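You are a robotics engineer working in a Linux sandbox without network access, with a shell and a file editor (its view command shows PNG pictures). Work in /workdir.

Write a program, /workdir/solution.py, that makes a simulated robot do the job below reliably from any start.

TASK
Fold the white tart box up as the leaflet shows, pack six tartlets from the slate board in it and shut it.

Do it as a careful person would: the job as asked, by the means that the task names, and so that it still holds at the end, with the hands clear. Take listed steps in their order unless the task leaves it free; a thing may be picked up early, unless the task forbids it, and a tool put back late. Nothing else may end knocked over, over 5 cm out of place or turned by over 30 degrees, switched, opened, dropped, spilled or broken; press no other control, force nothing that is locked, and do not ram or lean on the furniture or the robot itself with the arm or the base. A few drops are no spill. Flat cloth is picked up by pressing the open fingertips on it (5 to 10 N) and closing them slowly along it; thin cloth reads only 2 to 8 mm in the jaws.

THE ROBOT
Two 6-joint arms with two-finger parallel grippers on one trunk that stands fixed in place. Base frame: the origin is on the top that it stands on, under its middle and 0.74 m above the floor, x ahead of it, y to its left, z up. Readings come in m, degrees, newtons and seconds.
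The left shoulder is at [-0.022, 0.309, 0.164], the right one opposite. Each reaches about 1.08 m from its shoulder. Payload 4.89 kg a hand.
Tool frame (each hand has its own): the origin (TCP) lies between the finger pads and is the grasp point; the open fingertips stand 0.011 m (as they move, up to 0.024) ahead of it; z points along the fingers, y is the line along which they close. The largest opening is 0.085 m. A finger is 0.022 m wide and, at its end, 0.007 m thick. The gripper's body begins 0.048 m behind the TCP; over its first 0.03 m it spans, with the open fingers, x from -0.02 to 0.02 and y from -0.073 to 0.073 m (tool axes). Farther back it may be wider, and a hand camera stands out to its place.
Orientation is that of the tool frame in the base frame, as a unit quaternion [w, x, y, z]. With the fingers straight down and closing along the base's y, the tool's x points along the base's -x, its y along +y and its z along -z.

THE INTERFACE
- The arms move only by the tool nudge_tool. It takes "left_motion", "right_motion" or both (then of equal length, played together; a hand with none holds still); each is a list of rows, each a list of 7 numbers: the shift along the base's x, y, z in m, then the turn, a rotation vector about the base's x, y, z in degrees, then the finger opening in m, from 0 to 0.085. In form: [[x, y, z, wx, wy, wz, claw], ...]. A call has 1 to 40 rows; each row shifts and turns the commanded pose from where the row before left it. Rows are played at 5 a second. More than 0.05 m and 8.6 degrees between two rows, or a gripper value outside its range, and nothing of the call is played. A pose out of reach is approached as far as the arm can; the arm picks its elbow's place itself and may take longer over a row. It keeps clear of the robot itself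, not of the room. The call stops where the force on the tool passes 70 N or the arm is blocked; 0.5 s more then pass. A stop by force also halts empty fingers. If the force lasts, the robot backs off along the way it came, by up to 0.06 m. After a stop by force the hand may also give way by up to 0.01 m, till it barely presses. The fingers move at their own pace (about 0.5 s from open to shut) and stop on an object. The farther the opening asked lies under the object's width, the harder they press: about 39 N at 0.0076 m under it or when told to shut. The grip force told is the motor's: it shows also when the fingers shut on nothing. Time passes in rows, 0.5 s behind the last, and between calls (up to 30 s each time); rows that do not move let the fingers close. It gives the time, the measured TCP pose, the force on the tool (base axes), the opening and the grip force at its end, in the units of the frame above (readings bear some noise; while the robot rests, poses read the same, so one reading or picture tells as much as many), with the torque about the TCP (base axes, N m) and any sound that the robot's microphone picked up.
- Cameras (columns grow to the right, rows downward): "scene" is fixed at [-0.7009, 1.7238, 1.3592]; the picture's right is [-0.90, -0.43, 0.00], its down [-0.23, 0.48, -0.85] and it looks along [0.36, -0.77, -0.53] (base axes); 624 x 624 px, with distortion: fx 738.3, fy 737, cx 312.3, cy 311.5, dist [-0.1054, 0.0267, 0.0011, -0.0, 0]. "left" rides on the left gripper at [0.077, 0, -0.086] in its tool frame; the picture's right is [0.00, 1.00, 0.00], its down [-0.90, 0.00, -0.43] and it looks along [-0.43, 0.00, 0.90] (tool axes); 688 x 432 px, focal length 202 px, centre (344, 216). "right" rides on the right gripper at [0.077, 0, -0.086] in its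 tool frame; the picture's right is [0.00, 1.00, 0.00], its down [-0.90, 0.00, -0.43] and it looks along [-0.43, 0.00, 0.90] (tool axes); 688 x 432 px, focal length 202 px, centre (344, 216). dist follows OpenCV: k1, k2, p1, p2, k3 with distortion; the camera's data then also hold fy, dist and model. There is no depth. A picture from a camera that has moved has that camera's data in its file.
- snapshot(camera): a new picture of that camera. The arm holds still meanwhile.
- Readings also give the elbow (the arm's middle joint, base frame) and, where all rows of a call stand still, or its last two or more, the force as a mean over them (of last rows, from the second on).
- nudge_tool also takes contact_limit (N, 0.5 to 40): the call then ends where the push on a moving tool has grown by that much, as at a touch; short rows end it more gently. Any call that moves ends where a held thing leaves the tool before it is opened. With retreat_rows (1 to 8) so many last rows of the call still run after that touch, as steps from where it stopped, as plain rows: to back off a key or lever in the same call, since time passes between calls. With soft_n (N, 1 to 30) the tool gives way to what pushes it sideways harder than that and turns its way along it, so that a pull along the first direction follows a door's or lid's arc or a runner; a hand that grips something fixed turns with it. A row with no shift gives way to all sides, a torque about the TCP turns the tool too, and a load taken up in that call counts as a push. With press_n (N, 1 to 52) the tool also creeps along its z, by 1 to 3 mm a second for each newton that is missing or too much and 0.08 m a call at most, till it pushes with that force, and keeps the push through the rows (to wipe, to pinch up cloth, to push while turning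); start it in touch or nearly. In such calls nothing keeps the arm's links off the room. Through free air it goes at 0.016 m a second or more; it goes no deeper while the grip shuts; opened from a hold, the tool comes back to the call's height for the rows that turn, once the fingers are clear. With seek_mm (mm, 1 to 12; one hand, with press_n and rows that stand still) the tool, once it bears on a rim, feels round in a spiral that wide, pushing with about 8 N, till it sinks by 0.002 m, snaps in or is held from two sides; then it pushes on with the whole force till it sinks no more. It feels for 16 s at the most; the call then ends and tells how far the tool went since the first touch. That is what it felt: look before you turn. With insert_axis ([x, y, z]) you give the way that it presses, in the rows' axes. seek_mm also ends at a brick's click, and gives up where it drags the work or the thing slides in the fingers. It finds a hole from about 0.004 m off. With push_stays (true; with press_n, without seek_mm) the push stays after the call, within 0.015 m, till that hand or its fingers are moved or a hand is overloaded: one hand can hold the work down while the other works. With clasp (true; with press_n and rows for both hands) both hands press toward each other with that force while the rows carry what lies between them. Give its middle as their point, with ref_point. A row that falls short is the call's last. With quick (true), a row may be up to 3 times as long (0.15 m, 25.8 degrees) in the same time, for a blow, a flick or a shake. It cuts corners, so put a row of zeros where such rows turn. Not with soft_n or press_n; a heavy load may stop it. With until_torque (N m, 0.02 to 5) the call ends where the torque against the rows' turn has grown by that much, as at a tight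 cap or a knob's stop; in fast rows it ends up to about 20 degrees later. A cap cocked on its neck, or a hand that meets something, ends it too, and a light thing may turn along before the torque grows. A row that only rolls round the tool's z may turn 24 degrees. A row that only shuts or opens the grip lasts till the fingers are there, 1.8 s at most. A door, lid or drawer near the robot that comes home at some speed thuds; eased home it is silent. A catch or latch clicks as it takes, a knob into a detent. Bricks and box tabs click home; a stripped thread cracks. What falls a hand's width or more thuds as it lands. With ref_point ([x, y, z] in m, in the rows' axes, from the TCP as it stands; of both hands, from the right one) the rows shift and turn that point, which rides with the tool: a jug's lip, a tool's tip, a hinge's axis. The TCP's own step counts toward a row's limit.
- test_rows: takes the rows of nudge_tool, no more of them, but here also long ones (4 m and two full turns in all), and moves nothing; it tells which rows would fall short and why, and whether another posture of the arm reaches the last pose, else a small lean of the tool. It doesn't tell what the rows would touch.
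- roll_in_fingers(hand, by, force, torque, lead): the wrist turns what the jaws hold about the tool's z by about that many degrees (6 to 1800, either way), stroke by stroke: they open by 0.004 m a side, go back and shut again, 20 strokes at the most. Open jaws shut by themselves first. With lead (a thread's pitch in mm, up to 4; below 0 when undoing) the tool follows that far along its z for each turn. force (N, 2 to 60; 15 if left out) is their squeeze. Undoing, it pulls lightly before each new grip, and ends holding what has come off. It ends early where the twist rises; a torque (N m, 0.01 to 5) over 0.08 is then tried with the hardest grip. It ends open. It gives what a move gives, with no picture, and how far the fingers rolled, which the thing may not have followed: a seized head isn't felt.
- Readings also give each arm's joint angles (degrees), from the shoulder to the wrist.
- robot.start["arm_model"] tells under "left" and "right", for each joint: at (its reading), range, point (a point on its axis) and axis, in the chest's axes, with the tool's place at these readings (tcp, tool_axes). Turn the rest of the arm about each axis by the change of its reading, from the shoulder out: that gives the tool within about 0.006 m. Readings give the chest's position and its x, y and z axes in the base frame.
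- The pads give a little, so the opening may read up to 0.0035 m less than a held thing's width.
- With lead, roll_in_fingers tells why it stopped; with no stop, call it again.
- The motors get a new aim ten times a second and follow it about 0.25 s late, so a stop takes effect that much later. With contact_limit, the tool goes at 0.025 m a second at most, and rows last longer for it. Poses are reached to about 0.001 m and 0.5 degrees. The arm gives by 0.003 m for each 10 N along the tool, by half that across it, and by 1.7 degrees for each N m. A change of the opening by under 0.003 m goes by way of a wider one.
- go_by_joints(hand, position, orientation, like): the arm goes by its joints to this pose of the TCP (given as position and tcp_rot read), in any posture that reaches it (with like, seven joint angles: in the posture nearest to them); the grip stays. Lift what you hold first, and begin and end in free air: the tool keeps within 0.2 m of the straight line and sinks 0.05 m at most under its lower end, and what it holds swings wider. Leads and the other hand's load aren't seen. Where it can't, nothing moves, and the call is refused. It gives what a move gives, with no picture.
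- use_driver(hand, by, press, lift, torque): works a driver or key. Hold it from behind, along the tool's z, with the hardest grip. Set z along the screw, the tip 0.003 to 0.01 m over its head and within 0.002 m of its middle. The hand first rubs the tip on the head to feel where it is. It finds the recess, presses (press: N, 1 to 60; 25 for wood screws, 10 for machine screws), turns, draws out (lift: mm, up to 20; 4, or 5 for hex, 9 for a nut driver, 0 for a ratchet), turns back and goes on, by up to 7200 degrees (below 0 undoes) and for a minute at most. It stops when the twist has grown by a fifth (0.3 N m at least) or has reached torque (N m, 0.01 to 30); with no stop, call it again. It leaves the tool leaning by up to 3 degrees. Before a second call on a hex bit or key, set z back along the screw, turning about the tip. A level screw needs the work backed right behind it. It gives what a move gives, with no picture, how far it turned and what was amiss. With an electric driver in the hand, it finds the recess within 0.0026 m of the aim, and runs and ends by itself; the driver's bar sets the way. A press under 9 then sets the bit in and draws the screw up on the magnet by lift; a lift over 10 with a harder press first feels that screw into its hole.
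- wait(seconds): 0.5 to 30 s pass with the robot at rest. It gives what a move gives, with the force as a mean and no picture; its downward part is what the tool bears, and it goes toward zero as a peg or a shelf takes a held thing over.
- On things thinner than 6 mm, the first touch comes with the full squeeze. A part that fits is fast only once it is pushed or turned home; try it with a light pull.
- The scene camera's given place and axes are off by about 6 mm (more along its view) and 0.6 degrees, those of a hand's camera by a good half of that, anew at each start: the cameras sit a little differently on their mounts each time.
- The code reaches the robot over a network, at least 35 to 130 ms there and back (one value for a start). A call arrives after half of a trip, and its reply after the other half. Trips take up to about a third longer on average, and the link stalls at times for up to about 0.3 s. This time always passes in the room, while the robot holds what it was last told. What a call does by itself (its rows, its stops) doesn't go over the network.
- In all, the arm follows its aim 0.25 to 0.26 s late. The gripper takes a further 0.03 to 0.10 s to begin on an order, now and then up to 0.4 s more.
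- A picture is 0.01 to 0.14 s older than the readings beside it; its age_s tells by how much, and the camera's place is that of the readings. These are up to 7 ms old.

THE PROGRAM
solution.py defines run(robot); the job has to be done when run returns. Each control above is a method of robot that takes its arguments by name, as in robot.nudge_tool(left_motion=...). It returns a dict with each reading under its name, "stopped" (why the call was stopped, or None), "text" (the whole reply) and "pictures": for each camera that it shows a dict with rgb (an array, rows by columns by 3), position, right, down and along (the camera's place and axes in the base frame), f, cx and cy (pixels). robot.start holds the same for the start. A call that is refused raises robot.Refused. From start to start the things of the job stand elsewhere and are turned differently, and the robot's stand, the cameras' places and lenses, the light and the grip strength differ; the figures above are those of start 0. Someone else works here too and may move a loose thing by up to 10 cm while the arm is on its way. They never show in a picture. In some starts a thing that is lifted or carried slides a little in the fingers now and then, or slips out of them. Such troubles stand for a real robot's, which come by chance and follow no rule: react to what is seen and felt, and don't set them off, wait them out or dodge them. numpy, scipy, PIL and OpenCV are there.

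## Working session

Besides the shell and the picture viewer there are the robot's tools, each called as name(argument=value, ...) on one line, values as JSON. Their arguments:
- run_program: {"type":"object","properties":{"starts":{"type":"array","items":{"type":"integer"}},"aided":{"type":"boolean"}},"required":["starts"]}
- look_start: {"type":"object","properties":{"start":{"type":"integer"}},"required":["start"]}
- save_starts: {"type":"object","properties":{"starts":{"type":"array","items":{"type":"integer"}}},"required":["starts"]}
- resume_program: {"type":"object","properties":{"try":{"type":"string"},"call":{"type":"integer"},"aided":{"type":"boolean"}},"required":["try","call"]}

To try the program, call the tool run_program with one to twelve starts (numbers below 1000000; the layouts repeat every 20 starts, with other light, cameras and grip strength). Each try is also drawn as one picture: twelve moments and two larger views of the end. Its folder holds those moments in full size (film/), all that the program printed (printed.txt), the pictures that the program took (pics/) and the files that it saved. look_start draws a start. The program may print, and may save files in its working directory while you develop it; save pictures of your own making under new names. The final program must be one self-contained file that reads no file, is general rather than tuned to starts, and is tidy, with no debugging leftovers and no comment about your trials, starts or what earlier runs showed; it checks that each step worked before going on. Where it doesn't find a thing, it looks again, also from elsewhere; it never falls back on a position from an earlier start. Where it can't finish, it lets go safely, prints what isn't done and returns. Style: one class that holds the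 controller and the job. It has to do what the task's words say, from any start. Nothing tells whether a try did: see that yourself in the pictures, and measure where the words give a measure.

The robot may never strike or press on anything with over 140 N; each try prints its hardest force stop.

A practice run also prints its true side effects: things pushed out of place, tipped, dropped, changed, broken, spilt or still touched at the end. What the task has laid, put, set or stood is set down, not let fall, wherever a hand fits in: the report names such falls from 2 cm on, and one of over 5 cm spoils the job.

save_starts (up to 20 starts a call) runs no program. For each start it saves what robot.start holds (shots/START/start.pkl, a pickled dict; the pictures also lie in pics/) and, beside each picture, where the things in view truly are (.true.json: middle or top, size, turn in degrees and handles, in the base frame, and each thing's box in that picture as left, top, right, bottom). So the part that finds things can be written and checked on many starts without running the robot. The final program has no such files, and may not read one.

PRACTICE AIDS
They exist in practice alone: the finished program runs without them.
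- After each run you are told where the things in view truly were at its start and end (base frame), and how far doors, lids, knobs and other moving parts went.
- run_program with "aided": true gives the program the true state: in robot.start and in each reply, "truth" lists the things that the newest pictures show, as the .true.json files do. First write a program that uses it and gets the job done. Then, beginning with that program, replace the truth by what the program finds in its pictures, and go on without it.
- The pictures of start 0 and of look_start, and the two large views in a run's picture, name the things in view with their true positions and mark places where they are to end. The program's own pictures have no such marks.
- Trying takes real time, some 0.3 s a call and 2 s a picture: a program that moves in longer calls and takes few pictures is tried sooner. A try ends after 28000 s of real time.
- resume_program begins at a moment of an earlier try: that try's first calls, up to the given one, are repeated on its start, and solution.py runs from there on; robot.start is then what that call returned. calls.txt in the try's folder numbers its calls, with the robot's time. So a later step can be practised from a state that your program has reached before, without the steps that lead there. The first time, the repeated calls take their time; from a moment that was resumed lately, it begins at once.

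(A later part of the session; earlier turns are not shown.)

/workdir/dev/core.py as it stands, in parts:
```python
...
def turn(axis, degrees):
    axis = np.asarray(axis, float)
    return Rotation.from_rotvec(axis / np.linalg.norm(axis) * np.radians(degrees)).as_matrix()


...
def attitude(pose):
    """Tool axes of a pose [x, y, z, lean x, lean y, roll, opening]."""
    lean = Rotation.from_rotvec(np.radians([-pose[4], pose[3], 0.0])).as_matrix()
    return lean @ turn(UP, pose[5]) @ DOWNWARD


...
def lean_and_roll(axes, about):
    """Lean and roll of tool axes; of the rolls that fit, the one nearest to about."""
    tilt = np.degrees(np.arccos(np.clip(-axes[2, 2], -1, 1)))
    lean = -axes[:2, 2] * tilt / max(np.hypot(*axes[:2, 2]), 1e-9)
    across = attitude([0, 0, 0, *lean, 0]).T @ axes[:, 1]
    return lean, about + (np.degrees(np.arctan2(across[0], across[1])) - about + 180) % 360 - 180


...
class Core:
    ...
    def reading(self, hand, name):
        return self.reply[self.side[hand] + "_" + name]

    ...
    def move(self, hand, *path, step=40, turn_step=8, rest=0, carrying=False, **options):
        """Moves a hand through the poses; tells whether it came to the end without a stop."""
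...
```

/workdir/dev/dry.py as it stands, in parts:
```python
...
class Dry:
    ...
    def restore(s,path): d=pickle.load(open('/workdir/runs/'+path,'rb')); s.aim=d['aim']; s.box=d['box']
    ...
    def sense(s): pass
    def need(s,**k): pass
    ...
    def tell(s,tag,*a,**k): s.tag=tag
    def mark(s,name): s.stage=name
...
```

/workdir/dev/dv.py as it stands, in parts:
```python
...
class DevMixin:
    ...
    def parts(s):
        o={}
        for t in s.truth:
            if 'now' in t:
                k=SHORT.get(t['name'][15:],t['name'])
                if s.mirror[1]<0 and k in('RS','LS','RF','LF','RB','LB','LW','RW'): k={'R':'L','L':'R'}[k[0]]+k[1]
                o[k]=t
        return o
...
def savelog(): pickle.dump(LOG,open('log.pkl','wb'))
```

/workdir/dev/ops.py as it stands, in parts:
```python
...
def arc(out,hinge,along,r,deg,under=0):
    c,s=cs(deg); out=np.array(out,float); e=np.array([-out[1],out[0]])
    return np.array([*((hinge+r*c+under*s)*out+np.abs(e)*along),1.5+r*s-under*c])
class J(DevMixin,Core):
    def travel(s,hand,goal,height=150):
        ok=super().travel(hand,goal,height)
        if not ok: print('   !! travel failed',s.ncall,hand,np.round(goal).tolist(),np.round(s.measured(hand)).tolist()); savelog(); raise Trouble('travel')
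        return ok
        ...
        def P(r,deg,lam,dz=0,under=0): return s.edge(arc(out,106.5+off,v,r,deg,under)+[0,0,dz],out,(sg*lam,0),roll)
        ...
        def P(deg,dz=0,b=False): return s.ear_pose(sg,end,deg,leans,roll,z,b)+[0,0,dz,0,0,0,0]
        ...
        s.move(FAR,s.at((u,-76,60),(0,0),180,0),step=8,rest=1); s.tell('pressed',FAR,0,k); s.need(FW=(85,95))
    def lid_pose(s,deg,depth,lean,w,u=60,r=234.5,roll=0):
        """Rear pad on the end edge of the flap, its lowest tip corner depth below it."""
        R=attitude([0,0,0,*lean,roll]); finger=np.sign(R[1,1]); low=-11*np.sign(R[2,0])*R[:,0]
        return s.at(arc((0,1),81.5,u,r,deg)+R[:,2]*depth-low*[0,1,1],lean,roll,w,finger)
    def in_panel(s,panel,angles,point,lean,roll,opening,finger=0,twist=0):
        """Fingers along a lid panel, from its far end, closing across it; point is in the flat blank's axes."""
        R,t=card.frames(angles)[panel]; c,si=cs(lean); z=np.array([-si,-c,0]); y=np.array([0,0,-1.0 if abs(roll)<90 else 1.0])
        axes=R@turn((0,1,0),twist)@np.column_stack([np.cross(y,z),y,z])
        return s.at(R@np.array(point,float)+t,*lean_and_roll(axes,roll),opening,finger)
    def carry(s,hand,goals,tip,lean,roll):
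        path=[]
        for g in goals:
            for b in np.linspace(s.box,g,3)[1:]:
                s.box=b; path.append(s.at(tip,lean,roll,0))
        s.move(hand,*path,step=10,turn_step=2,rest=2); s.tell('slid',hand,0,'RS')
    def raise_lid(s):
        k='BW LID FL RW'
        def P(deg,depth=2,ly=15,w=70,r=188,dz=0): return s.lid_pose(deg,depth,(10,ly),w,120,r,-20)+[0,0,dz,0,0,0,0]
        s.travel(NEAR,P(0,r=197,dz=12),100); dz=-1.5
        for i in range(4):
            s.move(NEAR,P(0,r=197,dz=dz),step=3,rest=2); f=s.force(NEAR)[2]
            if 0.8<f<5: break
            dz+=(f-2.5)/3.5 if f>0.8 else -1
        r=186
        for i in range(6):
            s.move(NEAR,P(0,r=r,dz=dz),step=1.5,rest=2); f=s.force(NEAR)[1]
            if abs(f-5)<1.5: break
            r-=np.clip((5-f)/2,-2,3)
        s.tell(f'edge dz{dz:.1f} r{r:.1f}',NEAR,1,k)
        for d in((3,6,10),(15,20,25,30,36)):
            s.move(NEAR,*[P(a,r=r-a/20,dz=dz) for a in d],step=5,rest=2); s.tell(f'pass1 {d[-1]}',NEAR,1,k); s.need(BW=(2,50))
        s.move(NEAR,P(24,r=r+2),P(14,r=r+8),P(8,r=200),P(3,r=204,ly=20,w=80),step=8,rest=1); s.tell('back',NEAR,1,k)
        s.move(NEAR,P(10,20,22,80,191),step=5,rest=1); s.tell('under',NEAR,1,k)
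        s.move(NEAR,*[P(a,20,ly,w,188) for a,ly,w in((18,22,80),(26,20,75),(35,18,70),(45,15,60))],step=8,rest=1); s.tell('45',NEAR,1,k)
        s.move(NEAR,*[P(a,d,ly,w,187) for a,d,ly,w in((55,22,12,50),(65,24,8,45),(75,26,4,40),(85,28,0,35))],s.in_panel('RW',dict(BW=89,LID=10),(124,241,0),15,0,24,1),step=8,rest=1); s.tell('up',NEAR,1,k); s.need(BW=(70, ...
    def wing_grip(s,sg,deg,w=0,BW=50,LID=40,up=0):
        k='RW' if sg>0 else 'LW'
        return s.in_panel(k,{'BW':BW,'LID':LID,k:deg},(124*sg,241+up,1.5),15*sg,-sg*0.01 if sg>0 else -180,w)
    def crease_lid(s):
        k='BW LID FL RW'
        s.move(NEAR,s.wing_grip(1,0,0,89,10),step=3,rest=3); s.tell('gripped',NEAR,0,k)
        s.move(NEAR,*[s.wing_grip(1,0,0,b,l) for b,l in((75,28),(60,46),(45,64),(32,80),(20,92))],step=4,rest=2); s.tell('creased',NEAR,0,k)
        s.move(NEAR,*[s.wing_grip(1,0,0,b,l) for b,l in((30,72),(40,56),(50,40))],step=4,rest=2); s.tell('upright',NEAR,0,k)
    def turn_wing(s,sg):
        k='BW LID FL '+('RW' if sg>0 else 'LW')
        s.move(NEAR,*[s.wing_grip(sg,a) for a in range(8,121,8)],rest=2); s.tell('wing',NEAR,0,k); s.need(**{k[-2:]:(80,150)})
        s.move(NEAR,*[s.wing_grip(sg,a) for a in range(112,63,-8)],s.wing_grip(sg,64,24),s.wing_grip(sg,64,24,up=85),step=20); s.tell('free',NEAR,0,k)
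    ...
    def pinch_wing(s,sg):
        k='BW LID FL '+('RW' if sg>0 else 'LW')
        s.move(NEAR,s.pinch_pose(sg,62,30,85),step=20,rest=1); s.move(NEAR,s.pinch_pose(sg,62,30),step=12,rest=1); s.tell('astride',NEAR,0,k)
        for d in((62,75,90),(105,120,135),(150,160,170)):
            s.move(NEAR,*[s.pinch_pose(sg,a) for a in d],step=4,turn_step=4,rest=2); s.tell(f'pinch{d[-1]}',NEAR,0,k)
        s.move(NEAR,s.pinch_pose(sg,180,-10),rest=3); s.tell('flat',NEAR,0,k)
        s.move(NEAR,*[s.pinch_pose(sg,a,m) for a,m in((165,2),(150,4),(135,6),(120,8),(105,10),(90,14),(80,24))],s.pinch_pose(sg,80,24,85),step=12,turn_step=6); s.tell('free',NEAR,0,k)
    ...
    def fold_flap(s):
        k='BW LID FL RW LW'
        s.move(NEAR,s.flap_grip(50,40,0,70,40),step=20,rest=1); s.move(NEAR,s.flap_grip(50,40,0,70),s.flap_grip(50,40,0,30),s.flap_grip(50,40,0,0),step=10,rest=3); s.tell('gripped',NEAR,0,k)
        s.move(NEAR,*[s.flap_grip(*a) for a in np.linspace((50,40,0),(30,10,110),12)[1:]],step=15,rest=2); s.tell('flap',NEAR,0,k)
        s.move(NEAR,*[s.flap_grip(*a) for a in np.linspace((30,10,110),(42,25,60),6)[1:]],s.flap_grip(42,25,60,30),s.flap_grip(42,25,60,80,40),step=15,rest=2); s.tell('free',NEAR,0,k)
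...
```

resume_program(try="031_start13", call=203, aided=true)

```text
start 13: the program crashed; ended at 483 s after 32 calls; force stops 0; side effects: tart box front is still touched; tart box inner is still touched; tart box left side is still touched; picture: runs/039_start13/film.png
truly, at the start (base frame, m): white tart box middle [0.066, 0.167, 0.002], turned -11.0 degrees; tartlet middle [0.216, -0.138, 0.021], turned 109.0 degrees; white tart box inside top [0.066, 0.169, 0.003], turned -11.0 degrees; tartlet middle [0.231, -0.216, 0.021], turned 156.0 degrees; tartlet middle [0.155, -0.231, 0.021], turned 62.0 degrees; tartlet middle [0.078, -0.246, 0.021], turned -32.0 degrees; tartlet middle [0.063, -0.167, 0.021], turned -79.0 degrees; tartlet middle [0.14, -0.152, 0.021], turned 15.0 degrees; tart box leaflet middle [0.451, 0.106, 0.133], turned -95.0 degrees; white tart box right front ear middle [0.171, 0.037, 0.002], turned to -0.0 degrees (shut 90.0, open 0.0); white tart box right side middle [0.192, 0.142, 0.002], turned to 0.0 degrees (shut 90.0, open 0.0); slate board middle [0.147, -0.192, 0.006], turned -79.0 degrees; white tart box right back ear middle [0.213, 0.243, 0.002], turned to 0.0 degrees (shut 90.0, open 0.0); white tart box wall top middle [0.04, 0.04, 0.002], turned to -0.0 degrees (shut 90.0, open 0.0); white tart box inner wall middle [0.035, 0.015, 0.002], turned to 0.0 degrees (shut 90.0, open 0.0); white tart box front wall middle [0.045, 0.065, 0.002], turned to -0.0 degrees (shut 90.0, open 0.0)
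truly, at the end (base frame, m): white tart box middle [0.159, 0.03, 0.002], turned -1.0 degrees; tartlet middle [0.216, -0.138, 0.021], turned 109.0 degrees; white tart box inside top [0.159, 0.032, 0.004], turned -1.0 degrees; tartlet middle [0.231, -0.216, 0.021], turned 156.0 degrees; tartlet middle [0.155, -0.231, 0.021], turned 62.0 degrees; tartlet middle [0.078, -0.246, 0.021], turned -32.0 degrees; tartlet middle [0.063, -0.167, 0.021], turned -79.0 degrees; tartlet middle [0.14, -0.152, 0.021], turned 15.0 degrees; white tart box right front ear middle [0.235, -0.05, 0.026], turned to 89.6 degrees (shut 90.0, open 0.0); white tart box wall top middle [0.157, -0.048, 0.048], turned to 90.5 degrees (shut 90.0, open 0.0); white tart box inner wall middle [0.157, -0.045, 0.026], turned to 90.1 degrees (shut 90.0, open 0.0); white tart box front wall middle [0.157, -0.052, 0.025], turned to 89.5 degrees (shut 90.0, open 0.0); white tart box right side middle [0.265, 0.028, 0.025], turned to 89.2 degrees (shut 90.0, open 0.0); white tart box left front ear middle [0.079, -0.047, 0.026], turned to 89.6 degrees (shut 90.0, open 0.0); slate board middle [0.147, -0.192, 0.006], turned -79.0 degrees; white tart box right back ear middle [0.241, 0.109, 0.024], turned to 84.8 degrees (shut 90.0, open 0.0)
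truly, parts that move: white tart box right front ear turns from 90 (shut) to 0 (open) degrees: -0 at the start, -0 to 93.5 on the way, 89.6 at the end; white tart box right side turns from 90 (shut) to 0 (open) degrees: 0 at the start, 0 to 89.9 on the way, 89.2 at the end; white tart box right back ear turns from 90 (shut) to 0 (open) degrees: 0 at the start, 0 to 84.9 on the way, 84.8 at the end; white tart box wall top turns from 90 (shut) to 0 (open) degrees: -0 at the start, -0 to 95 on the way, 90.5 at the end; white tart box inner wall turns from 90 (shut) to 0 (open) degrees: 0 at the start, 0 to 108.9 on the way, 90.1 at the end; white tart box front wall turns from 90 (shut) to 0 (open) degrees: -0 at the start, -0 to 90.6 on the way, 89.5 at the end; white tart box back wall turns from 90 (shut) to 0 (open) degrees: 0.3 at the start, 0.1 to 0.4 on the way, 0.4 at the end; white tart box left front ear turns from 90 (shut) to 0 (open) degrees: 88 at the start, 85.9 to 93.4 on the way, 89.6 at the end
90 LF=90 [131.8, 205.4, -1.3] 
9:opened [-1.1, -78.7, 6.0] F[-0.4, -0.3, 0.1] w21.7 FW=90 WT=74 IW=105 RS=88 LS=88 RF=90 LF=90 [131.8, 205.4, -1.3] 
10:above [-1.2, -75.1, 58.0] F[0.0, -0.7, -0.9] w0.1 FW=90 WT=75 IW=104 RS=88 LS=88 RF=90 LF=90 [131.8, 205.4, -1.4] 
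   .. 11 heard: click, click
11:press42 [-1.3, -74.3, 48.1] F[-1.0, -1.3, 14.0] w0.1 FW=90 WT=81 IW=98 RS=89 LS=89 RF=91 LF=91 [131.8, 205.2, -1.6] 
12:press36 [-1.5, -73.8, 47.0] F[-4.6, -0.3, 27.0] w0.1 FW=91 WT=90 IW=89 RS=89 LS=89 RF=90 LF=90 [131.8, 205.2, -1.6] 
13:pressed [-1.5, -76.3, 59.5] F[-0.4, 0.4, -0.7] w0.1 FW=89 WT=91 IW=88 RS=89 LS=89 RF=90 LF=90 [131.8, 205.2, -1.6] 
== locked at call 13
20:slid [44.0, -77.4, 14.4] F[2.2, 1.1, 0.0] w9.7 RS=89 [158.6, 29.9, -1.1] 
== Q at call 20
26:edge dz0.6 r186.0 [121.2, 274.4, 2.7] F[-0.8, 3.7, 6.4] w72.0 LID=0 RW=0 [158.6, 29.9, -1.1] 
27:pass1 10 [120.4, 269.0, 32.8] F[0.3, -0.3, 0.4] w70.7 LID=0 RW=0 [158.6, 29.9, -1.1] 
28:pass1 36 [120.2, 235.2, 107.3] F[-0.2, -0.5, 0.2] w70.7 LID=0 RW=0 [158.6, 29.9, -1.1] 
29:back [120.7, 288.9, 8.7] F[-0.3, -0.7, 0.7] w80.0 LID=-0 RW=0 [158.6, 29.9, -1.1] 
30:under [118.1, 266.1, 14.5] F[-0.9, -0.7, -0.4] w80.0 LID=-0 RW=0 [158.6, 29.9, -1.1] 
31:45 [117.5, 214.6, 115.3] F[0.0, -0.2, -0.1] w60.5 LID=0 RW=0 [158.6, 29.9, -1.1] 
32:up [125.4, 66.6, 156.5] F[-0.4, 0.4, -0.2] w23.2 BW=0 [158.6, 29.8, -1.1] 
Traceback (most recent call last):
  File "solution.py", line 10, in run
    s.raise_lid(); s.mark('lid'); s.crease_lid(); s.mark('creased')
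    ~~~~~~~~~~~^^
  File "/workdir/dev/ops.py", line 135, in raise_lid
    s.move(NEAR,*[P(a,d,ly,w,187) for a,d,ly,w in((55,22,12,50),(65,24,8,45),(75,26,4,40),(85,28,0,35))],s.in_panel('RW',dict(BW=89,LID=10),(124,241,0),15,0,24,1),step=8,rest=1); s.tell('up',NEAR,1,k); s.need(BW=(70,100))
                                                                                                                                                                                                          ~~~~~~^^^^^^^^^^^^^
  File "/workdir/dev/dv.py", line 48, in need
    if k in P and not a<=P[k]['now']<=b: savelog(); raise Trouble(f'{k} {P[k]["now"]}')
                                                    ^^^^^^^^^^^^^^^^^^^^^^^^^^^^^^^^^^^
core.Trouble: BW 0.4
```

```bash
cd /workdir; python - <<'E'
t=open('dev/ops.py').read()
a=t.index("    def lid_pose"); b=t.index("    def in_panel")
t=t[:a]+'''    def lid_pose(s,deg,depth,ly,w,r=184.5):
        """Rear pad on the end edge of the right wing, its tip depth below it."""
        R=attitude([0,0,0,10,ly,-20])
        return s.at(arc((0,1),81.5,120,r,deg)+R[:,2]*depth,(10,ly),-20,w,1)
    def wall_grip(s,tilt=0,w=0,up=0,u=45):
        R=turn((1,0,0),tilt); pivot=np.array([u,-83,0])
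        return s.at(R@[0,4.8,14+up]+pivot,*lean_and_roll(R@attitude([0,0,0,10,0,180]),180),w)
'''+t[b:]
a=t.index("    def raise_lid"); b=t.index("    def wing_grip")
t=t[:a]+'''    def raise_lid(s):
        k='BW LID FL RW'; P=s.lid_pose
        s.move(FAR,*[s.wall_grip(a) for a in(4,8,13)],turn_step=3,rest=2); s.tell('tilted',FAR,0,k); s.piv()
        s.travel(NEAR,P(18,22,22,80,205),150); s.tell('behind',NEAR,1,k)
        s.move(NEAR,P(18,22,22,80,186),step=6,rest=1); s.tell('under',NEAR,1,k)
        s.move(FAR,*[s.wall_grip(a) for a in(8,4,0)],turn_step=2,rest=2); s.tell('level',NEAR,1,k); s.piv(); s.need(BW=(5,40))
        s.move(NEAR,*[P(a,20,ly,w) for a,ly,w in((26,20,75),(35,18,70),(45,15,60))],step=8,rest=1); s.tell('45',NEAR,1,k); s.need(BW=(25,60))
        s.move(NEAR,*[P(a,d,ly,w) for a,d,ly,w in((55,22,12,50),(65,24,8,45),(75,26,4,40),(85,28,0,35))],s.in_panel('RW',dict(BW=89,LID=10),(124,241,0),15,0,24,1),step=8,rest=1); s.tell('up',NEAR,1,k); s.need(BW=(70,100))
    def piv(s):
        for k,t in s.parts().items():
            if k in('RW','LID','FL','LW'): print('     ',k,np.round(np.array(t['centre'])*1000).tolist(),end='')
        print()
'''+t[b:]
open('dev/ops.py','w').write(t)
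E
cat > solution.py <<'E'
import sys; sys.path.insert(0,'/workdir/dev')
from ops import *
def run(robot):
    s=J(robot); s.restore('039_start13/state_Q.pkl'); s.sense(); s.tell('start',FAR,0); s.need(FW=(85,95),WT=(85,95))
    G=((45,-78.2,14),(10,0),180)
    s.raise_lid(); s.mark('lid'); s.crease_lid(); s.mark('creased')
    s.turn_wing(1); s.mark('rw1'); s.pinch_wing(1); s.mark('rw2')
    s.carry(FAR,[(157,50,0)],*G); s.sense()
    s.travel(NEAR,s.wing_grip(-1,0,70,up=85),260); s.move(NEAR,s.wing_grip(-1,0,70),s.wing_grip(-1,0,30),s.wing_grip(-1,0),step=12,rest=3); s.tell('lw',NEAR,0,'BW LID LW')
    s.turn_wing(-1); s.mark('lw1'); s.pinch_wing(-1); s.mark('lw2'); s.fold_flap(); s.mark('flap'); savelog()
E
cat dev/dry.py; cat runs/039_start13/printed.txt | cut -c1-200 | head -9; sed -n 200,226p runs/039_start13/calls.txt | cut -c1-100; wc -l runs/039_start13/calls.txt
```

```text
import sys; sys.path.insert(0,'/workdir/dev')
from an import *
import ops,dv
class Dry:
    """Kinematic stand-in: mix in ahead of the job class."""
    def __init__(s,robot=None):
        s.mirror=np.ones(3); s.side={NEAR:'left',FAR:'right'}; s.reply={'stopped':None}; s.rows=[]; s.box=np.array([106,195,0.])
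        s.aim={NEAR:np.array([230,190,110,0,0,-90,0.]),FAR:np.array([150,50,150,0,0,90,0.])}; s.tag=''
    def restore(s,path): d=pickle.load(open('/workdir/runs/'+path,'rb')); s.aim=d['aim']; s.box=d['box']
    def measured(s,hand): return s.aim[hand].copy() if not hasattr(s,'last') or s.last[0]!=hand else s.last[1].copy()
    def force(s,hand): return np.array([10.,10,3])
    def sense(s): pass
    def need(s,**k): pass
    def face(s,m): pass
    def tell(s,tag,*a,**k): s.tag=tag
    def mark(s,name): s.stage=name
    def snap(s,*a): pass
    def catch_edge(s,hand,P,R,out,k,want=10): s.travel(hand,P(R+7,0,2,10),120); s.move(hand,P(R+7,0,2,-1)); return 0,-1
    def send(s,hand,part,rows,options):
        s.ncall+=1; s.last=(hand,part[-1]); import inspect
        fn=[f.function for f in inspect.stack(0)[2:7] if f.function not in('move','<module>','run','settle','dry')][::-1]
        s.rows.append((s.stage+':'+'/'.join(fn),hand,part,s.aim[FAR if hand==NEAR else NEAR].copy()))
def report(s,limit=10):
    out={}
    for name,hand,part,other in s.rows:
        O=sph(FAR if hand==NEAR else NEAR,other)
        for p in part[1::2]+[part[-1]]:
            x=sph(hand,p)
            m={'ik':-999} if x is None else dict(x[1],NF=model.gap(x[0],O[0])[0]*1e3-8 if O else -999)
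            for k,v in m.items():
                key=(name,hand,k)
                if v<limit and v<out.get(key,(999,))[0]: out[key]=(round(v),np.round(p).astype(int).tolist())
    for k,v in out.items(): print(*k,*v)
if __name__=='__main__':
    import importlib.util
    spec=importlib.util.spec_from_file_location('sol','/workdir/solution.py'); m=importlib.util.module_from_spec(spec); spec.loader.exec_module(m)
    made=[]
    class D(Dry,m.J):
        def __init__(s,r): Dry.__init__(s); made.append(s)
    m.J=D; m.savelog=lambda:None; m.run(None); report(made[0],int(sys.argv[1]) if len(sys.argv)>1 else 10); print(made[0].ncall,'calls')
1:(-98, 75, 18) [-1.9, -98.9, 74.6] F[0.1, -1.0, 0.0] w0.2 FW=74 WT=5 IW=21 RS=79 LS=80 RF=87 LF=86 [131.8, 206.2, -1.5] 
2:(-72, 36, 0) [-1.6, -68.4, 44.8] F[-0.6, 4.4, 20.3] w0.2 FW=86 WT=81 IW=41 RS=88 LS=88 RF=89 LF=89 [131.8, 206.0, -1.6] 
3:(-58, 53, 0) [-0.9, -58.5, 53.1] F[-0.8, -1.3, 2.6] w0.2 FW=89 WT=60 IW=26 RS=85 LS=86 RF=93 LF=93 [131.8, 205.8, -1.6] 
4:(-56, 52, -5, -99) [-1.9, -55.2, 53.5] F[-0.2, 0.3, 3.1] w44.3 FW=83 WT=63 IW=30 RS=84 LS=84 RF=88 LF=88 [131.8, 205.8, -1.6] 
5:(-52, 44, 12, -85) [-1.4, -52.5, 45.4] F[-0.2, -0.4, 3.6] w34.1 FW=88 WT=67 IW=35 RS=86 LS=86 RF=94 LF=93 [131.8, 205.8, -1.6] 
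6:(-46, 5, 0, -83) [-1.2, -45.5, 5.4] F[0.2, -0.1, 2.9] w38.4 FW=89 WT=95 IW=42 RS=90 LS=90 RF=92 LF=92 [131.8, 205.8, -1.6] 
7:(-68, 5, 0, -83) [-1.5, -64.4, 4.3] F[0.6, 2.9, 0.2] w19.8 FW=89 WT=81 IW=85 RS=88 LS=88 RF=90 LF=90 [131.8, 205.4, -1.3] 
8:(-79, 5, 0, -79) [-1.4, -74.7, 4.6] F[-0.6, -0.9, 0.1] w9.3 FW=90 WT=71 IW=109 RS=88 LS=88 RF=90 LF=90 [131.8, 205.4, -1.3] 
9:opened [-1.1, -78.7, 6.0] F[-0.4, -0.3, 0.1] w21.7 FW=90 WT=74 IW=105 RS=88 LS=88 RF=90 LF=90 [131.8, 205.4, -1.3] 
200 393.4 s nudge_tool
201 395.7 s nudge_tool
202 399.5 s nudge_tool
203 403.6 s nudge_tool
204 407.2 s nudge_tool
205 413.5 s nudge_tool
206 415.5 s nudge_tool
207 417.8 s nudge_tool
208 420.2 s nudge_tool
209 424.0 s nudge_tool
210 426.3 s nudge_tool
211 428.4 s nudge_tool
212 429.3 s nudge_tool
213 431.5 s nudge_tool
214 433.6 s nudge_tool
215 435.0 s nudge_tool
216 436.3 s nudge_tool
217 437.7 s nudge_tool
218 439.1 s nudge_tool
219 440.4 s nudge_tool
220 442.4 s nudge_tool
221 443.6 s nudge_tool
222 444.5 s nudge_tool
223 449.4 s nudge_tool
224 451.4 s nudge_tool
225 452.8 s nudge_tool
226 454.7 s nudge_tool
235 runs/039_start13/calls.txt
```

```bash
cd /workdir; sed -i 's/    def snap(s,\*a): pass/    def snap(s,*a): pass\n    def piv(s): pass/' dev/dry.py; python dev/dry.py 2>&1 | tail -12
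```

```text
:raise_lid far leaf -2 [206, -56, 38, 10, -11, 180, 0]
lid:crease_lid near leaf 9 [290, 100, 144, 15, -22, 2, 0]
rw2:carry far leaf 0 [206, -44, 38, 10, 0, 179, 0]
rw2:turn_wing near mast 6 [44, 135, 174, -6, -14, -112, 0]
36 calls
```

resume_program(try="039_start13", call=223, aided=true)

```text
start 13: the program crashed; ended at 460 s after 5 calls; force stops 0; side effects: tart box front is still touched; tart box inner is still touched; picture: runs/040_start13/film.png
truly, at the start (base frame, m): white tart box middle [0.066, 0.167, 0.002], turned -11.0 degrees; tartlet middle [0.216, -0.138, 0.021], turned 109.0 degrees; white tart box inside top [0.066, 0.169, 0.003], turned -11.0 degrees; tartlet middle [0.231, -0.216, 0.021], turned 156.0 degrees; tartlet middle [0.155, -0.231, 0.021], turned 62.0 degrees; tartlet middle [0.078, -0.246, 0.021], turned -32.0 degrees; tartlet middle [0.063, -0.167, 0.021], turned -79.0 degrees; tartlet middle [0.14, -0.152, 0.021], turned 15.0 degrees; tart box leaflet middle [0.451, 0.106, 0.133], turned -95.0 degrees; white tart box right front ear middle [0.171, 0.037, 0.002], turned to -0.0 degrees (shut 90.0, open 0.0); white tart box right side middle [0.192, 0.142, 0.002], turned to 0.0 degrees (shut 90.0, open 0.0); slate board middle [0.147, -0.192, 0.006], turned -79.0 degrees; white tart box right back ear middle [0.213, 0.243, 0.002], turned to 0.0 degrees (shut 90.0, open 0.0); white tart box wall top middle [0.04, 0.04, 0.002], turned to -0.0 degrees (shut 90.0, open 0.0); white tart box inner wall middle [0.035, 0.015, 0.002], turned to 0.0 degrees (shut 90.0, open 0.0); white tart box front wall middle [0.045, 0.065, 0.002], turned to -0.0 degrees (shut 90.0, open 0.0)
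truly, at the end (base frame, m): white tart box middle [0.159, 0.03, 0.002], turned 0.0 degrees; tartlet middle [0.216, -0.138, 0.021], turned 109.0 degrees; white tart box inside top [0.159, 0.032, 0.003], turned 0.0 degrees; tartlet middle [0.231, -0.216, 0.021], turned 156.0 degrees; tartlet middle [0.155, -0.231, 0.021], turned 62.0 degrees; tartlet middle [0.078, -0.246, 0.021], turned -32.0 degrees; tartlet middle [0.063, -0.167, 0.021], turned -79.0 degrees; tartlet middle [0.14, -0.152, 0.021], turned 15.0 degrees; white tart box right front ear middle [0.237, -0.049, 0.025], turned to 89.6 degrees (shut 90.0, open 0.0); white tart box wall top middle [0.159, -0.048, 0.047], turned to 90.4 degrees (shut 90.0, open 0.0); white tart box inner wall middle [0.159, -0.045, 0.025], turned to 90.2 degrees (shut 90.0, open 0.0); white tart box front wall middle [0.158, -0.052, 0.025], turned to 89.8 degrees (shut 90.0, open 0.0); white tart box right lid wing middle [0.279, 0.236, 0.002], turned to 0.1 degrees (shut 90.0, open 0.0); white tart box right side middle [0.266, 0.029, 0.024], turned to 89.2 degrees (shut 90.0, open 0.0); white tart box lid middle [0.16, 0.233, 0.002], turned to 0.0 degrees (shut 90.0, open 0.0); white tart box left front ear middle [0.08, -0.048, 0.025], turned to 89.6 degrees (shut 90.0, open 0.0)
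truly, parts that move: white tart box right front ear turns from 90 (shut) to 0 (open) degrees: -0 at the start, -0 to 93.5 on the way, 89.6 at the end; white tart box right side turns from 90 (shut) to 0 (open) degrees: 0 at the start, 0 to 89.9 on the way, 89.2 at the end; white tart box right back ear turns from 90 (shut) to 0 (open) degrees: 0 at the start, 0 to 84.9 on the way, 84.9 at the end; white tart box wall top turns from 90 (shut) to 0 (open) degrees: -0 at the start, -0 to 95 on the way, 90.4 at the end; white tart box inner wall turns from 90 (shut) to 0 (open) degrees: 0 at the start, 0 to 109.1 on the way, 90.2 at the end; white tart box front wall turns from 90 (shut) to 0 (open) degrees: -0 at the start, -0 to 90.6 on the way, 89.8 at the end; white tart box back wall turns from 90 (shut) to 0 (open) degrees: 0.3 at the start, -7.8 to 0.3 on the way, 0 at the end; white tart box left front ear turns from 90 (shut) to 0 (open) degrees: 88 at the start, 85.9 to 93.4 on the way, 89.6 at the end
0:start [43.3, -78.7, 14.1] F[1.9, 0.3, 0.2] w9.8 RF=90 WT=90 IW=90 FW=90 RS=89 LF=90 LID=0 RW=0 RB=85 LS=89 [158.7, 29.9, -0.6] 
1:tilted [43.9, -81.2, 14.2] F[-0.1, 0.1, -0.1] w9.8 BW=-8 LID=-6 RW=0 [158.6, 27.9, -0.4] tilt12
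      LID [160.0, 229.0, 36.0]      RW [279.0, 231.0, 36.0]
3:behind [116.5, 269.2, 44.0] F[-0.1, -1.0, 0.8] w80.6 LID=-6 RW=0 [158.6, 28.1, -0.3] tilt12
4:under [116.7, 251.7, 37.7] F[0.4, -0.1, 1.4] w80.6 BW=-8 LID=-6 RW=0 [158.6, 27.9, -0.4] tilt12
5:level [116.7, 251.6, 37.5] F[0.2, -0.3, 0.3] w80.6 BW=0 LID=0 RW=0 [158.6, 29.9, -0.4] 
      RW [279.0, 236.0, 2.0]      LID [160.0, 233.0, 2.0]
Traceback (most recent call last):
  File "solution.py", line 6, in run
    s.raise_lid(); s.mark('lid'); s.crease_lid(); s.mark('creased')
    ~~~~~~~~~~~^^
  File "/workdir/dev/ops.py", line 124, in raise_lid
    s.move(FAR,*[s.wall_grip(a) for a in(8,4,0)],turn_step=2,rest=2); s.tell('level',NEAR,1,k); s.piv(); s.need(BW=(5,40))
                                                                                                         ~~~~~~^^^^^^^^^^^
  File "/workdir/dev/dv.py", line 48, in need
    if k in P and not a<=P[k]['now']<=b: savelog(); raise Trouble(f'{k} {P[k]["now"]}')
                                                    ^^^^^^^^^^^^^^^^^^^^^^^^^^^^^^^^^^^
core.Trouble: BW 0.0
```

```bash
cd /workdir; python - <<'E'
t=open('dev/ops.py').read()
t=t.replace("for a in(4,8,13)],turn_step=3","for a in(4,8,13,19)],turn_step=3").replace("P(18,22,22,80,205)","P(21,18,22,80,208)").replace("P(18,22,22,80,186)","P(21,18,22,80,187)").replace("for a in(8,4,0)],turn_step=2","for a in(13,8,4,0)],turn_step=2.5")
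t=t.replace("((26,20,75),(35,18,70),(45,15,60))","((28,20,75),(35,18,70),(45,15,60))")
open('dev/ops.py','w').write(t)
E
```

```text
(no output)
```

resume_program(try="039_start13", call=223, aided=true)

```text
start 13: the program crashed; ended at 464 s after 6 calls; force stops 0; side effects: tart box front is still touched; tart box inner is still touched; tart box left side is still touched; picture: runs/041_start13/film.png
truly, at the start (base frame, m): white tart box middle [0.066, 0.167, 0.002], turned -11.0 degrees; tartlet middle [0.216, -0.138, 0.021], turned 109.0 degrees; white tart box inside top [0.066, 0.169, 0.003], turned -11.0 degrees; tartlet middle [0.231, -0.216, 0.021], turned 156.0 degrees; tartlet middle [0.155, -0.231, 0.021], turned 62.0 degrees; tartlet middle [0.078, -0.246, 0.021], turned -32.0 degrees; tartlet middle [0.063, -0.167, 0.021], turned -79.0 degrees; tartlet middle [0.14, -0.152, 0.021], turned 15.0 degrees; tart box leaflet middle [0.451, 0.106, 0.133], turned -95.0 degrees; white tart box right front ear middle [0.171, 0.037, 0.002], turned to -0.0 degrees (shut 90.0, open 0.0); white tart box right side middle [0.192, 0.142, 0.002], turned to 0.0 degrees (shut 90.0, open 0.0); slate board middle [0.147, -0.192, 0.006], turned -79.0 degrees; white tart box right back ear middle [0.213, 0.243, 0.002], turned to 0.0 degrees (shut 90.0, open 0.0); white tart box wall top middle [0.04, 0.04, 0.002], turned to -0.0 degrees (shut 90.0, open 0.0); white tart box inner wall middle [0.035, 0.015, 0.002], turned to 0.0 degrees (shut 90.0, open 0.0); white tart box front wall middle [0.045, 0.065, 0.002], turned to -0.0 degrees (shut 90.0, open 0.0)
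truly, at the end (base frame, m): white tart box middle [0.159, 0.03, 0.002], turned 0.0 degrees; tartlet middle [0.216, -0.138, 0.021], turned 109.0 degrees; white tart box inside top [0.159, 0.032, 0.003], turned 0.0 degrees; tartlet middle [0.231, -0.216, 0.021], turned 156.0 degrees; tartlet middle [0.155, -0.231, 0.021], turned 62.0 degrees; tartlet middle [0.078, -0.246, 0.021], turned -32.0 degrees; tartlet middle [0.063, -0.167, 0.021], turned -79.0 degrees; tartlet middle [0.14, -0.152, 0.021], turned 15.0 degrees; white tart box right front ear middle [0.236, -0.049, 0.025], turned to 89.6 degrees (shut 90.0, open 0.0); white tart box wall top middle [0.158, -0.048, 0.047], turned to 90.4 degrees (shut 90.0, open 0.0); white tart box inner wall middle [0.158, -0.045, 0.025], turned to 90.2 degrees (shut 90.0, open 0.0); white tart box front wall middle [0.158, -0.051, 0.025], turned to 89.8 degrees (shut 90.0, open 0.0); white tart box right side middle [0.266, 0.029, 0.024], turned to 89.2 degrees (shut 90.0, open 0.0); white tart box right lid wing middle [0.28, 0.235, 0.002], turned to 0.1 degrees (shut 90.0, open 0.0); white tart box right back ear middle [0.241, 0.11, 0.024], turned to 84.9 degrees (shut 90.0, open 0.0); slate board middle [0.147, -0.192, 0.006], turned -79.0 degrees
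truly, parts that move: white tart box right front ear turns from 90 (shut) to 0 (open) degrees: -0 at the start, -0 to 89.6 on the way, 89.6 at the end; white tart box right side turns from 90 (shut) to 0 (open) degrees: 0 at the start, 0 to 89.3 on the way, 89.2 at the end; white tart box right back ear turns from 90 (shut) to 0 (open) degrees: 0 at the start, 0 to 84.9 on the way, 84.9 at the end; white tart box wall top turns from 90 (shut) to 0 (open) degrees: -0 at the start, -0 to 90.4 on the way, 90.4 at the end; white tart box inner wall turns from 90 (shut) to 0 (open) degrees: 0 at the start, 0 to 90.2 on the way, 90.2 at the end; white tart box front wall turns from 90 (shut) to 0 (open) degrees: -0 at the start, -0 to 89.8 on the way, 89.8 at the end; white tart box lid turns from 90 (shut) to 0 (open) degrees: 0.2 at the start, -10 to 0.2 on the way, 0.1 at the end; white tart box right lid wing turns from 90 (shut) to 0 (open) degrees: 0.1 at the start, 0.1 to 0.1 on the way, 0.1 at the end
0:start [43.3, -78.7, 14.1] F[1.9, 0.3, 0.2] w9.8 RF=90 WT=90 IW=90 FW=90 RS=89 LID=0 RW=0 FL=0 RB=85 LS=89 [158.7, 29.9, -0.6] 
1:tilted [44.3, -83.4, 13.9] F[-0.0, 0.2, -0.0] w9.8 BW=-13 LID=-10 FL=-0 RW=0 [159.1, 24.8, -0.2] tilt17
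      LID [160.0, 224.0, 45.0]      RW [279.0, 226.0, 45.0]      FL [160.0, 318.0, 35.0]
3:behind [117.4, 270.0, 59.2] F[-0.1, -1.0, 0.7] w80.6 LID=-10 FL=-0 RW=0 [159.3, 25.6, -0.2] tilt17
4:under [117.7, 250.5, 50.8] F[0.5, 0.0, 1.0] w80.6 BW=-13 LID=-10 FL=-0 RW=0 [159.1, 24.8, -0.2] tilt17
5:level [117.7, 250.5, 50.8] F[0.1, -0.0, 0.0] w80.6 LID=0 FL=-0 RW=0 [158.7, 30.1, -0.5] 
      RW [280.0, 235.0, 2.0]      LID [161.0, 234.0, 2.0]      FL [161.0, 328.0, 2.0]
6:45 [116.9, 208.0, 112.0] F[0.4, 0.5, 0.0] w61.2 BW=0 LID=0 RW=0 [158.6, 30.2, -0.4] 
Traceback (most recent call last):
  File "solution.py", line 6, in run
    s.raise_lid(); s.mark('lid'); s.crease_lid(); s.mark('creased')
    ~~~~~~~~~~~^^
  File "/workdir/dev/ops.py", line 125, in raise_lid
    s.move(NEAR,*[P(a,20,ly,w) for a,ly,w in((28,20,75),(35,18,70),(45,15,60))],step=8,rest=1); s.tell('45',NEAR,1,k); s.need(BW=(25,60))
                                                                                                                       ~~~~~~^^^^^^^^^^^^
  File "/workdir/dev/dv.py", line 48, in need
    if k in P and not a<=P[k]['now']<=b: savelog(); raise Trouble(f'{k} {P[k]["now"]}')
                                                    ^^^^^^^^^^^^^^^^^^^^^^^^^^^^^^^^^^^
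core.Trouble: BW 0.1
```

```bash
cd /workdir; cat runs/041_start13/printed.txt | cut -c1-170
```

```text
0:start [43.3, -78.7, 14.1] F[1.9, 0.3, 0.2] w9.8 RF=90 WT=90 IW=90 FW=90 RS=89 LID=0 RW=0 FL=0 RB=85 LS=89 [158.7, 29.9, -0.6] 
1:tilted [44.3, -83.4, 13.9] F[-0.0, 0.2, -0.0] w9.8 BW=-13 LID=-10 FL=-0 RW=0 [159.1, 24.8, -0.2] tilt17
      LID [160.0, 224.0, 45.0]      RW [279.0, 226.0, 45.0]      FL [160.0, 318.0, 35.0]
3:behind [117.4, 270.0, 59.2] F[-0.1, -1.0, 0.7] w80.6 LID=-10 FL=-0 RW=0 [159.3, 25.6, -0.2] tilt17
4:under [117.7, 250.5, 50.8] F[0.5, 0.0, 1.0] w80.6 BW=-13 LID=-10 FL=-0 RW=0 [159.1, 24.8, -0.2] tilt17
5:level [117.7, 250.5, 50.8] F[0.1, -0.0, 0.0] w80.6 LID=0 FL=-0 RW=0 [158.7, 30.1, -0.5] 
      RW [280.0, 235.0, 2.0]      LID [161.0, 234.0, 2.0]      FL [161.0, 328.0, 2.0]
6:45 [116.9, 208.0, 112.0] F[0.4, 0.5, 0.0] w61.2 BW=0 LID=0 RW=0 [158.6, 30.2, -0.4] 
Traceback (most recent call last):
  File "solution.py", line 6, in run
    s.raise_lid(); s.mark('lid'); s.crease_lid(); s.mark('creased')
    ~~~~~~~~~~~^^
  File "/workdir/dev/ops.py", line 125, in raise_lid
    s.move(NEAR,*[P(a,20,ly,w) for a,ly,w in((28,20,75),(35,18,70),(45,15,60))],step=8,rest=1); s.tell('45',NEAR,1,k); s.need(BW=(25,60))
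                                                                                                                       ~~~~~~^^^^^^^^^^^^
  File "/workdir/dev/dv.py", line 48, in need
    if k in P and not a<=P[k]['now']<=b: savelog(); raise Trouble(f'{k} {P[k]["now"]}')
                                                    ^^^^^^^^^^^^^^^^^^^^^^^^^^^^^^^^^^^
core.Trouble: BW 0.1
```

```bash
cd /workdir; python - <<'E'
t=open('dev/ops.py').read()
t=t.replace("for a in(4,8,13,19)],turn_step=3","for a in(7,14,21,28)],turn_step=4").replace("P(21,18,22,80,208)","P(26,20,22,80,208)").replace("P(21,18,22,80,187)","P(26,20,22,80,186)").replace("for a in(13,8,4,0)],turn_step=2.5","for a in(21,14,7,0)],turn_step=3.5")
t=t.replace("((28,20,75),(35,18,70),(45,15,60))","((35,18,70),(45,15,60))").replace("s.piv(); s.need(BW=(5,40))","s.piv(); s.need(BW=(5,40),LID=(3,40))")
t=t.replace("s.tell('tilted',FAR,0,k);","s.tell('tilted',FAR,0,k); print(s.reading(FAR,'wrist_torque'));")
open('dev/ops.py','w').write(t)
E
```

```text
(no output)
```

resume_program(try="039_start13", call=223, aided=true)

```text
start 13: the program crashed; ended at 469 s after 7 calls; force stops 0; side effects: tart box front is still touched; tart box inner is still touched; tart box flap is still touched; picture: runs/042_start13/film.png
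truly, at the start (base frame, m): white tart box middle [0.066, 0.167, 0.002], turned -11.0 degrees; tartlet middle [0.216, -0.138, 0.021], turned 109.0 degrees; white tart box inside top [0.066, 0.169, 0.003], turned -11.0 degrees; tartlet middle [0.231, -0.216, 0.021], turned 156.0 degrees; tartlet middle [0.155, -0.231, 0.021], turned 62.0 degrees; tartlet middle [0.078, -0.246, 0.021], turned -32.0 degrees; tartlet middle [0.063, -0.167, 0.021], turned -79.0 degrees; tartlet middle [0.14, -0.152, 0.021], turned 15.0 degrees; tart box leaflet middle [0.451, 0.106, 0.133], turned -95.0 degrees; white tart box right front ear middle [0.171, 0.037, 0.002], turned to -0.0 degrees (shut 90.0, open 0.0); white tart box right side middle [0.192, 0.142, 0.002], turned to 0.0 degrees (shut 90.0, open 0.0); slate board middle [0.147, -0.192, 0.006], turned -79.0 degrees; white tart box right back ear middle [0.213, 0.243, 0.002], turned to 0.0 degrees (shut 90.0, open 0.0); white tart box wall top middle [0.04, 0.04, 0.002], turned to -0.0 degrees (shut 90.0, open 0.0); white tart box inner wall middle [0.035, 0.015, 0.002], turned to 0.0 degrees (shut 90.0, open 0.0); white tart box front wall middle [0.045, 0.065, 0.002], turned to -0.0 degrees (shut 90.0, open 0.0)
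truly, at the end (base frame, m): white tart box middle [0.158, 0.031, 0.004], turned 0.0 degrees; tartlet middle [0.216, -0.138, 0.021], turned 109.0 degrees; white tart box inside top [0.158, 0.032, 0.006], turned 0.0 degrees; tartlet middle [0.231, -0.216, 0.021], turned 156.0 degrees; tartlet middle [0.155, -0.231, 0.021], turned 62.0 degrees; tartlet middle [0.078, -0.246, 0.021], turned -32.0 degrees; tartlet middle [0.063, -0.167, 0.021], turned -79.0 degrees; tartlet middle [0.14, -0.152, 0.021], turned 15.0 degrees; white tart box right front ear middle [0.236, -0.048, 0.027], turned to 89.8 degrees (shut 90.0, open 0.0); white tart box wall top middle [0.158, -0.048, 0.048], turned to 90.3 degrees (shut 90.0, open 0.0); white tart box inner wall middle [0.158, -0.044, 0.026], turned to 90.3 degrees (shut 90.0, open 0.0); white tart box front wall middle [0.158, -0.051, 0.025], turned to 90.3 degrees (shut 90.0, open 0.0); white tart box right side middle [0.265, 0.03, 0.028], turned to 89.3 degrees (shut 90.0, open 0.0); slate board middle [0.147, -0.192, 0.006], turned -79.0 degrees; white tart box right back ear middle [0.24, 0.111, 0.029], turned to 84.9 degrees (shut 90.0, open 0.0); white tart box left side middle [0.052, 0.03, 0.025], turned to 91.5 degrees (shut 90.0, open 0.0)
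truly, parts that move: white tart box right front ear turns from 90 (shut) to 0 (open) degrees: -0 at the start, -0 to 90 on the way, 89.8 at the end; white tart box right side turns from 90 (shut) to 0 (open) degrees: 0 at the start, 0 to 89.3 on the way, 89.3 at the end; white tart box right back ear turns from 90 (shut) to 0 (open) degrees: 0 at the start, 0 to 84.9 on the way, 84.9 at the end; white tart box wall top turns from 90 (shut) to 0 (open) degrees: -0 at the start, -0 to 90.4 on the way, 90.3 at the end; white tart box inner wall turns from 90 (shut) to 0 (open) degrees: 0 at the start, 0 to 90.3 on the way, 90.3 at the end; white tart box front wall turns from 90 (shut) to 0 (open) degrees: -0 at the start, -0 to 90.5 on the way, 90.3 at the end; white tart box lid turns from 90 (shut) to 0 (open) degrees: 0.2 at the start, -10 to 9.2 on the way, 8.7 at the end; white tart box right lid wing turns from 90 (shut) to 0 (open) degrees: 0.1 at the start, 0.1 to 29.5 on the way, 29.5 at the end
0:start [43.3, -78.7, 14.1] F[1.9, 0.3, 0.2] w9.8 RF=90 WT=90 IW=90 FW=90 RS=89 LID=0 RW=0 FL=0 RB=85 LS=89 [158.7, 29.9, -0.6] 
1:tilted [44.0, -85.6, 13.8] F[0.1, -0.1, -0.1] w9.8 BW=-17 LID=-10 FL=-1 RW=0 [158.6, 19.6, -0.3] tilt26
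[-0.33, -0.15, -0.05]
      LID [160.0, 214.0, 79.0]      RW [279.0, 216.0, 79.0]      FL [161.0, 309.0, 77.0]
3:behind [116.6, 262.2, 74.9] F[-0.3, -0.0, 0.5] w80.6 LID=-10 FL=-1 RW=0 [158.3, 21.6, -0.2] tilt26
4:under [117.2, 242.6, 64.2] F[0.1, -0.1, -0.5] w80.6 BW=-17 LID=-9 FL=-1 RW=0 [158.1, 19.6, -0.1] tilt26
   .. 5 the left upper arm leant on something, up to 8 N
5:level [118.2, 245.7, 62.9] F[2.7, 9.0, -5.9] w82.9 BW=14 LID=9 FL=-7 RW=8 [159.4, 29.6, -0.3] tilt1
      RW [279.0, 226.0, 54.0]      LID [160.0, 225.0, 48.0]      FL [160.0, 312.0, 84.0]
   .. 6 the left upper arm leant on something, up to 18 N
6:45 [116.2, 208.6, 111.5] F[0.0, -0.2, 0.3] w60.6 LID=9 FL=1 RW=30 [158.3, 30.9, -0.0] tilt1
7:up [124.2, 66.1, 158.3] F[0.2, 0.4, 0.5] w24.3 BW=10 RW=30 [158.2, 30.8, 0.0] tilt1
Traceback (most recent call last):
  File "solution.py", line 6, in run
    s.raise_lid(); s.mark('lid'); s.crease_lid(); s.mark('creased')
    ~~~~~~~~~~~^^
  File "/workdir/dev/ops.py", line 126, in raise_lid
    s.move(NEAR,*[P(a,d,ly,w) for a,d,ly,w in((55,22,12,50),(65,24,8,45),(75,26,4,40),(85,28,0,35))],s.in_panel('RW',dict(BW=89,LID=10),(124,241,0),15,0,24,1),step=8,rest=1); s.tell('up',NEAR,1,k); s.need(BW=(70,100))
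                                                                                                                                                                                                      ~~~~~~^^^^^^^^^^^^^
  File "/workdir/dev/dv.py", line 48, in need
    if k in P and not a<=P[k]['now']<=b: savelog(); raise Trouble(f'{k} {P[k]["now"]}')
                                                    ^^^^^^^^^^^^^^^^^^^^^^^^^^^^^^^^^^^
core.Trouble: BW 10.0
```

```bash
cd /workdir; cat runs/042_start13/printed.txt | cut -c1-170 | head -30
```

```text
0:start [43.3, -78.7, 14.1] F[1.9, 0.3, 0.2] w9.8 RF=90 WT=90 IW=90 FW=90 RS=89 LID=0 RW=0 FL=0 RB=85 LS=89 [158.7, 29.9, -0.6] 
1:tilted [44.0, -85.6, 13.8] F[0.1, -0.1, -0.1] w9.8 BW=-17 LID=-10 FL=-1 RW=0 [158.6, 19.6, -0.3] tilt26
[-0.33, -0.15, -0.05]
      LID [160.0, 214.0, 79.0]      RW [279.0, 216.0, 79.0]      FL [161.0, 309.0, 77.0]
3:behind [116.6, 262.2, 74.9] F[-0.3, -0.0, 0.5] w80.6 LID=-10 FL=-1 RW=0 [158.3, 21.6, -0.2] tilt26
4:under [117.2, 242.6, 64.2] F[0.1, -0.1, -0.5] w80.6 BW=-17 LID=-9 FL=-1 RW=0 [158.1, 19.6, -0.1] tilt26
   .. 5 the left upper arm leant on something, up to 8 N
5:level [118.2, 245.7, 62.9] F[2.7, 9.0, -5.9] w82.9 BW=14 LID=9 FL=-7 RW=8 [159.4, 29.6, -0.3] tilt1
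      RW [279.0, 226.0, 54.0]      LID [160.0, 225.0, 48.0]      FL [160.0, 312.0, 84.0]
   .. 6 the left upper arm leant on something, up to 18 N
6:45 [116.2, 208.6, 111.5] F[0.0, -0.2, 0.3] w60.6 LID=9 FL=1 RW=30 [158.3, 30.9, -0.0] tilt1
7:up [124.2, 66.1, 158.3] F[0.2, 0.4, 0.5] w24.3 BW=10 RW=30 [158.2, 30.8, 0.0] tilt1
Traceback (most recent call last):
  File "solution.py", line 6, in run
    s.raise_lid(); s.mark('lid'); s.crease_lid(); s.mark('creased')
    ~~~~~~~~~~~^^
  File "/workdir/dev/ops.py", line 126, in raise_lid
    s.move(NEAR,*[P(a,d,ly,w) for a,d,ly,w in((55,22,12,50),(65,24,8,45),(75,26,4,40),(85,28,0,35))],s.in_panel('RW',dict(BW=89,LID=10),(124,241,0),15,0,24,1),step=8,rest
                                                                                                                                                                          
  File "/workdir/dev/dv.py", line 48, in need
    if k in P and not a<=P[k]['now']<=b: savelog(); raise Trouble(f'{k} {P[k]["now"]}')
                                                    ^^^^^^^^^^^^^^^^^^^^^^^^^^^^^^^^^^^
core.Trouble: BW 10.0
```

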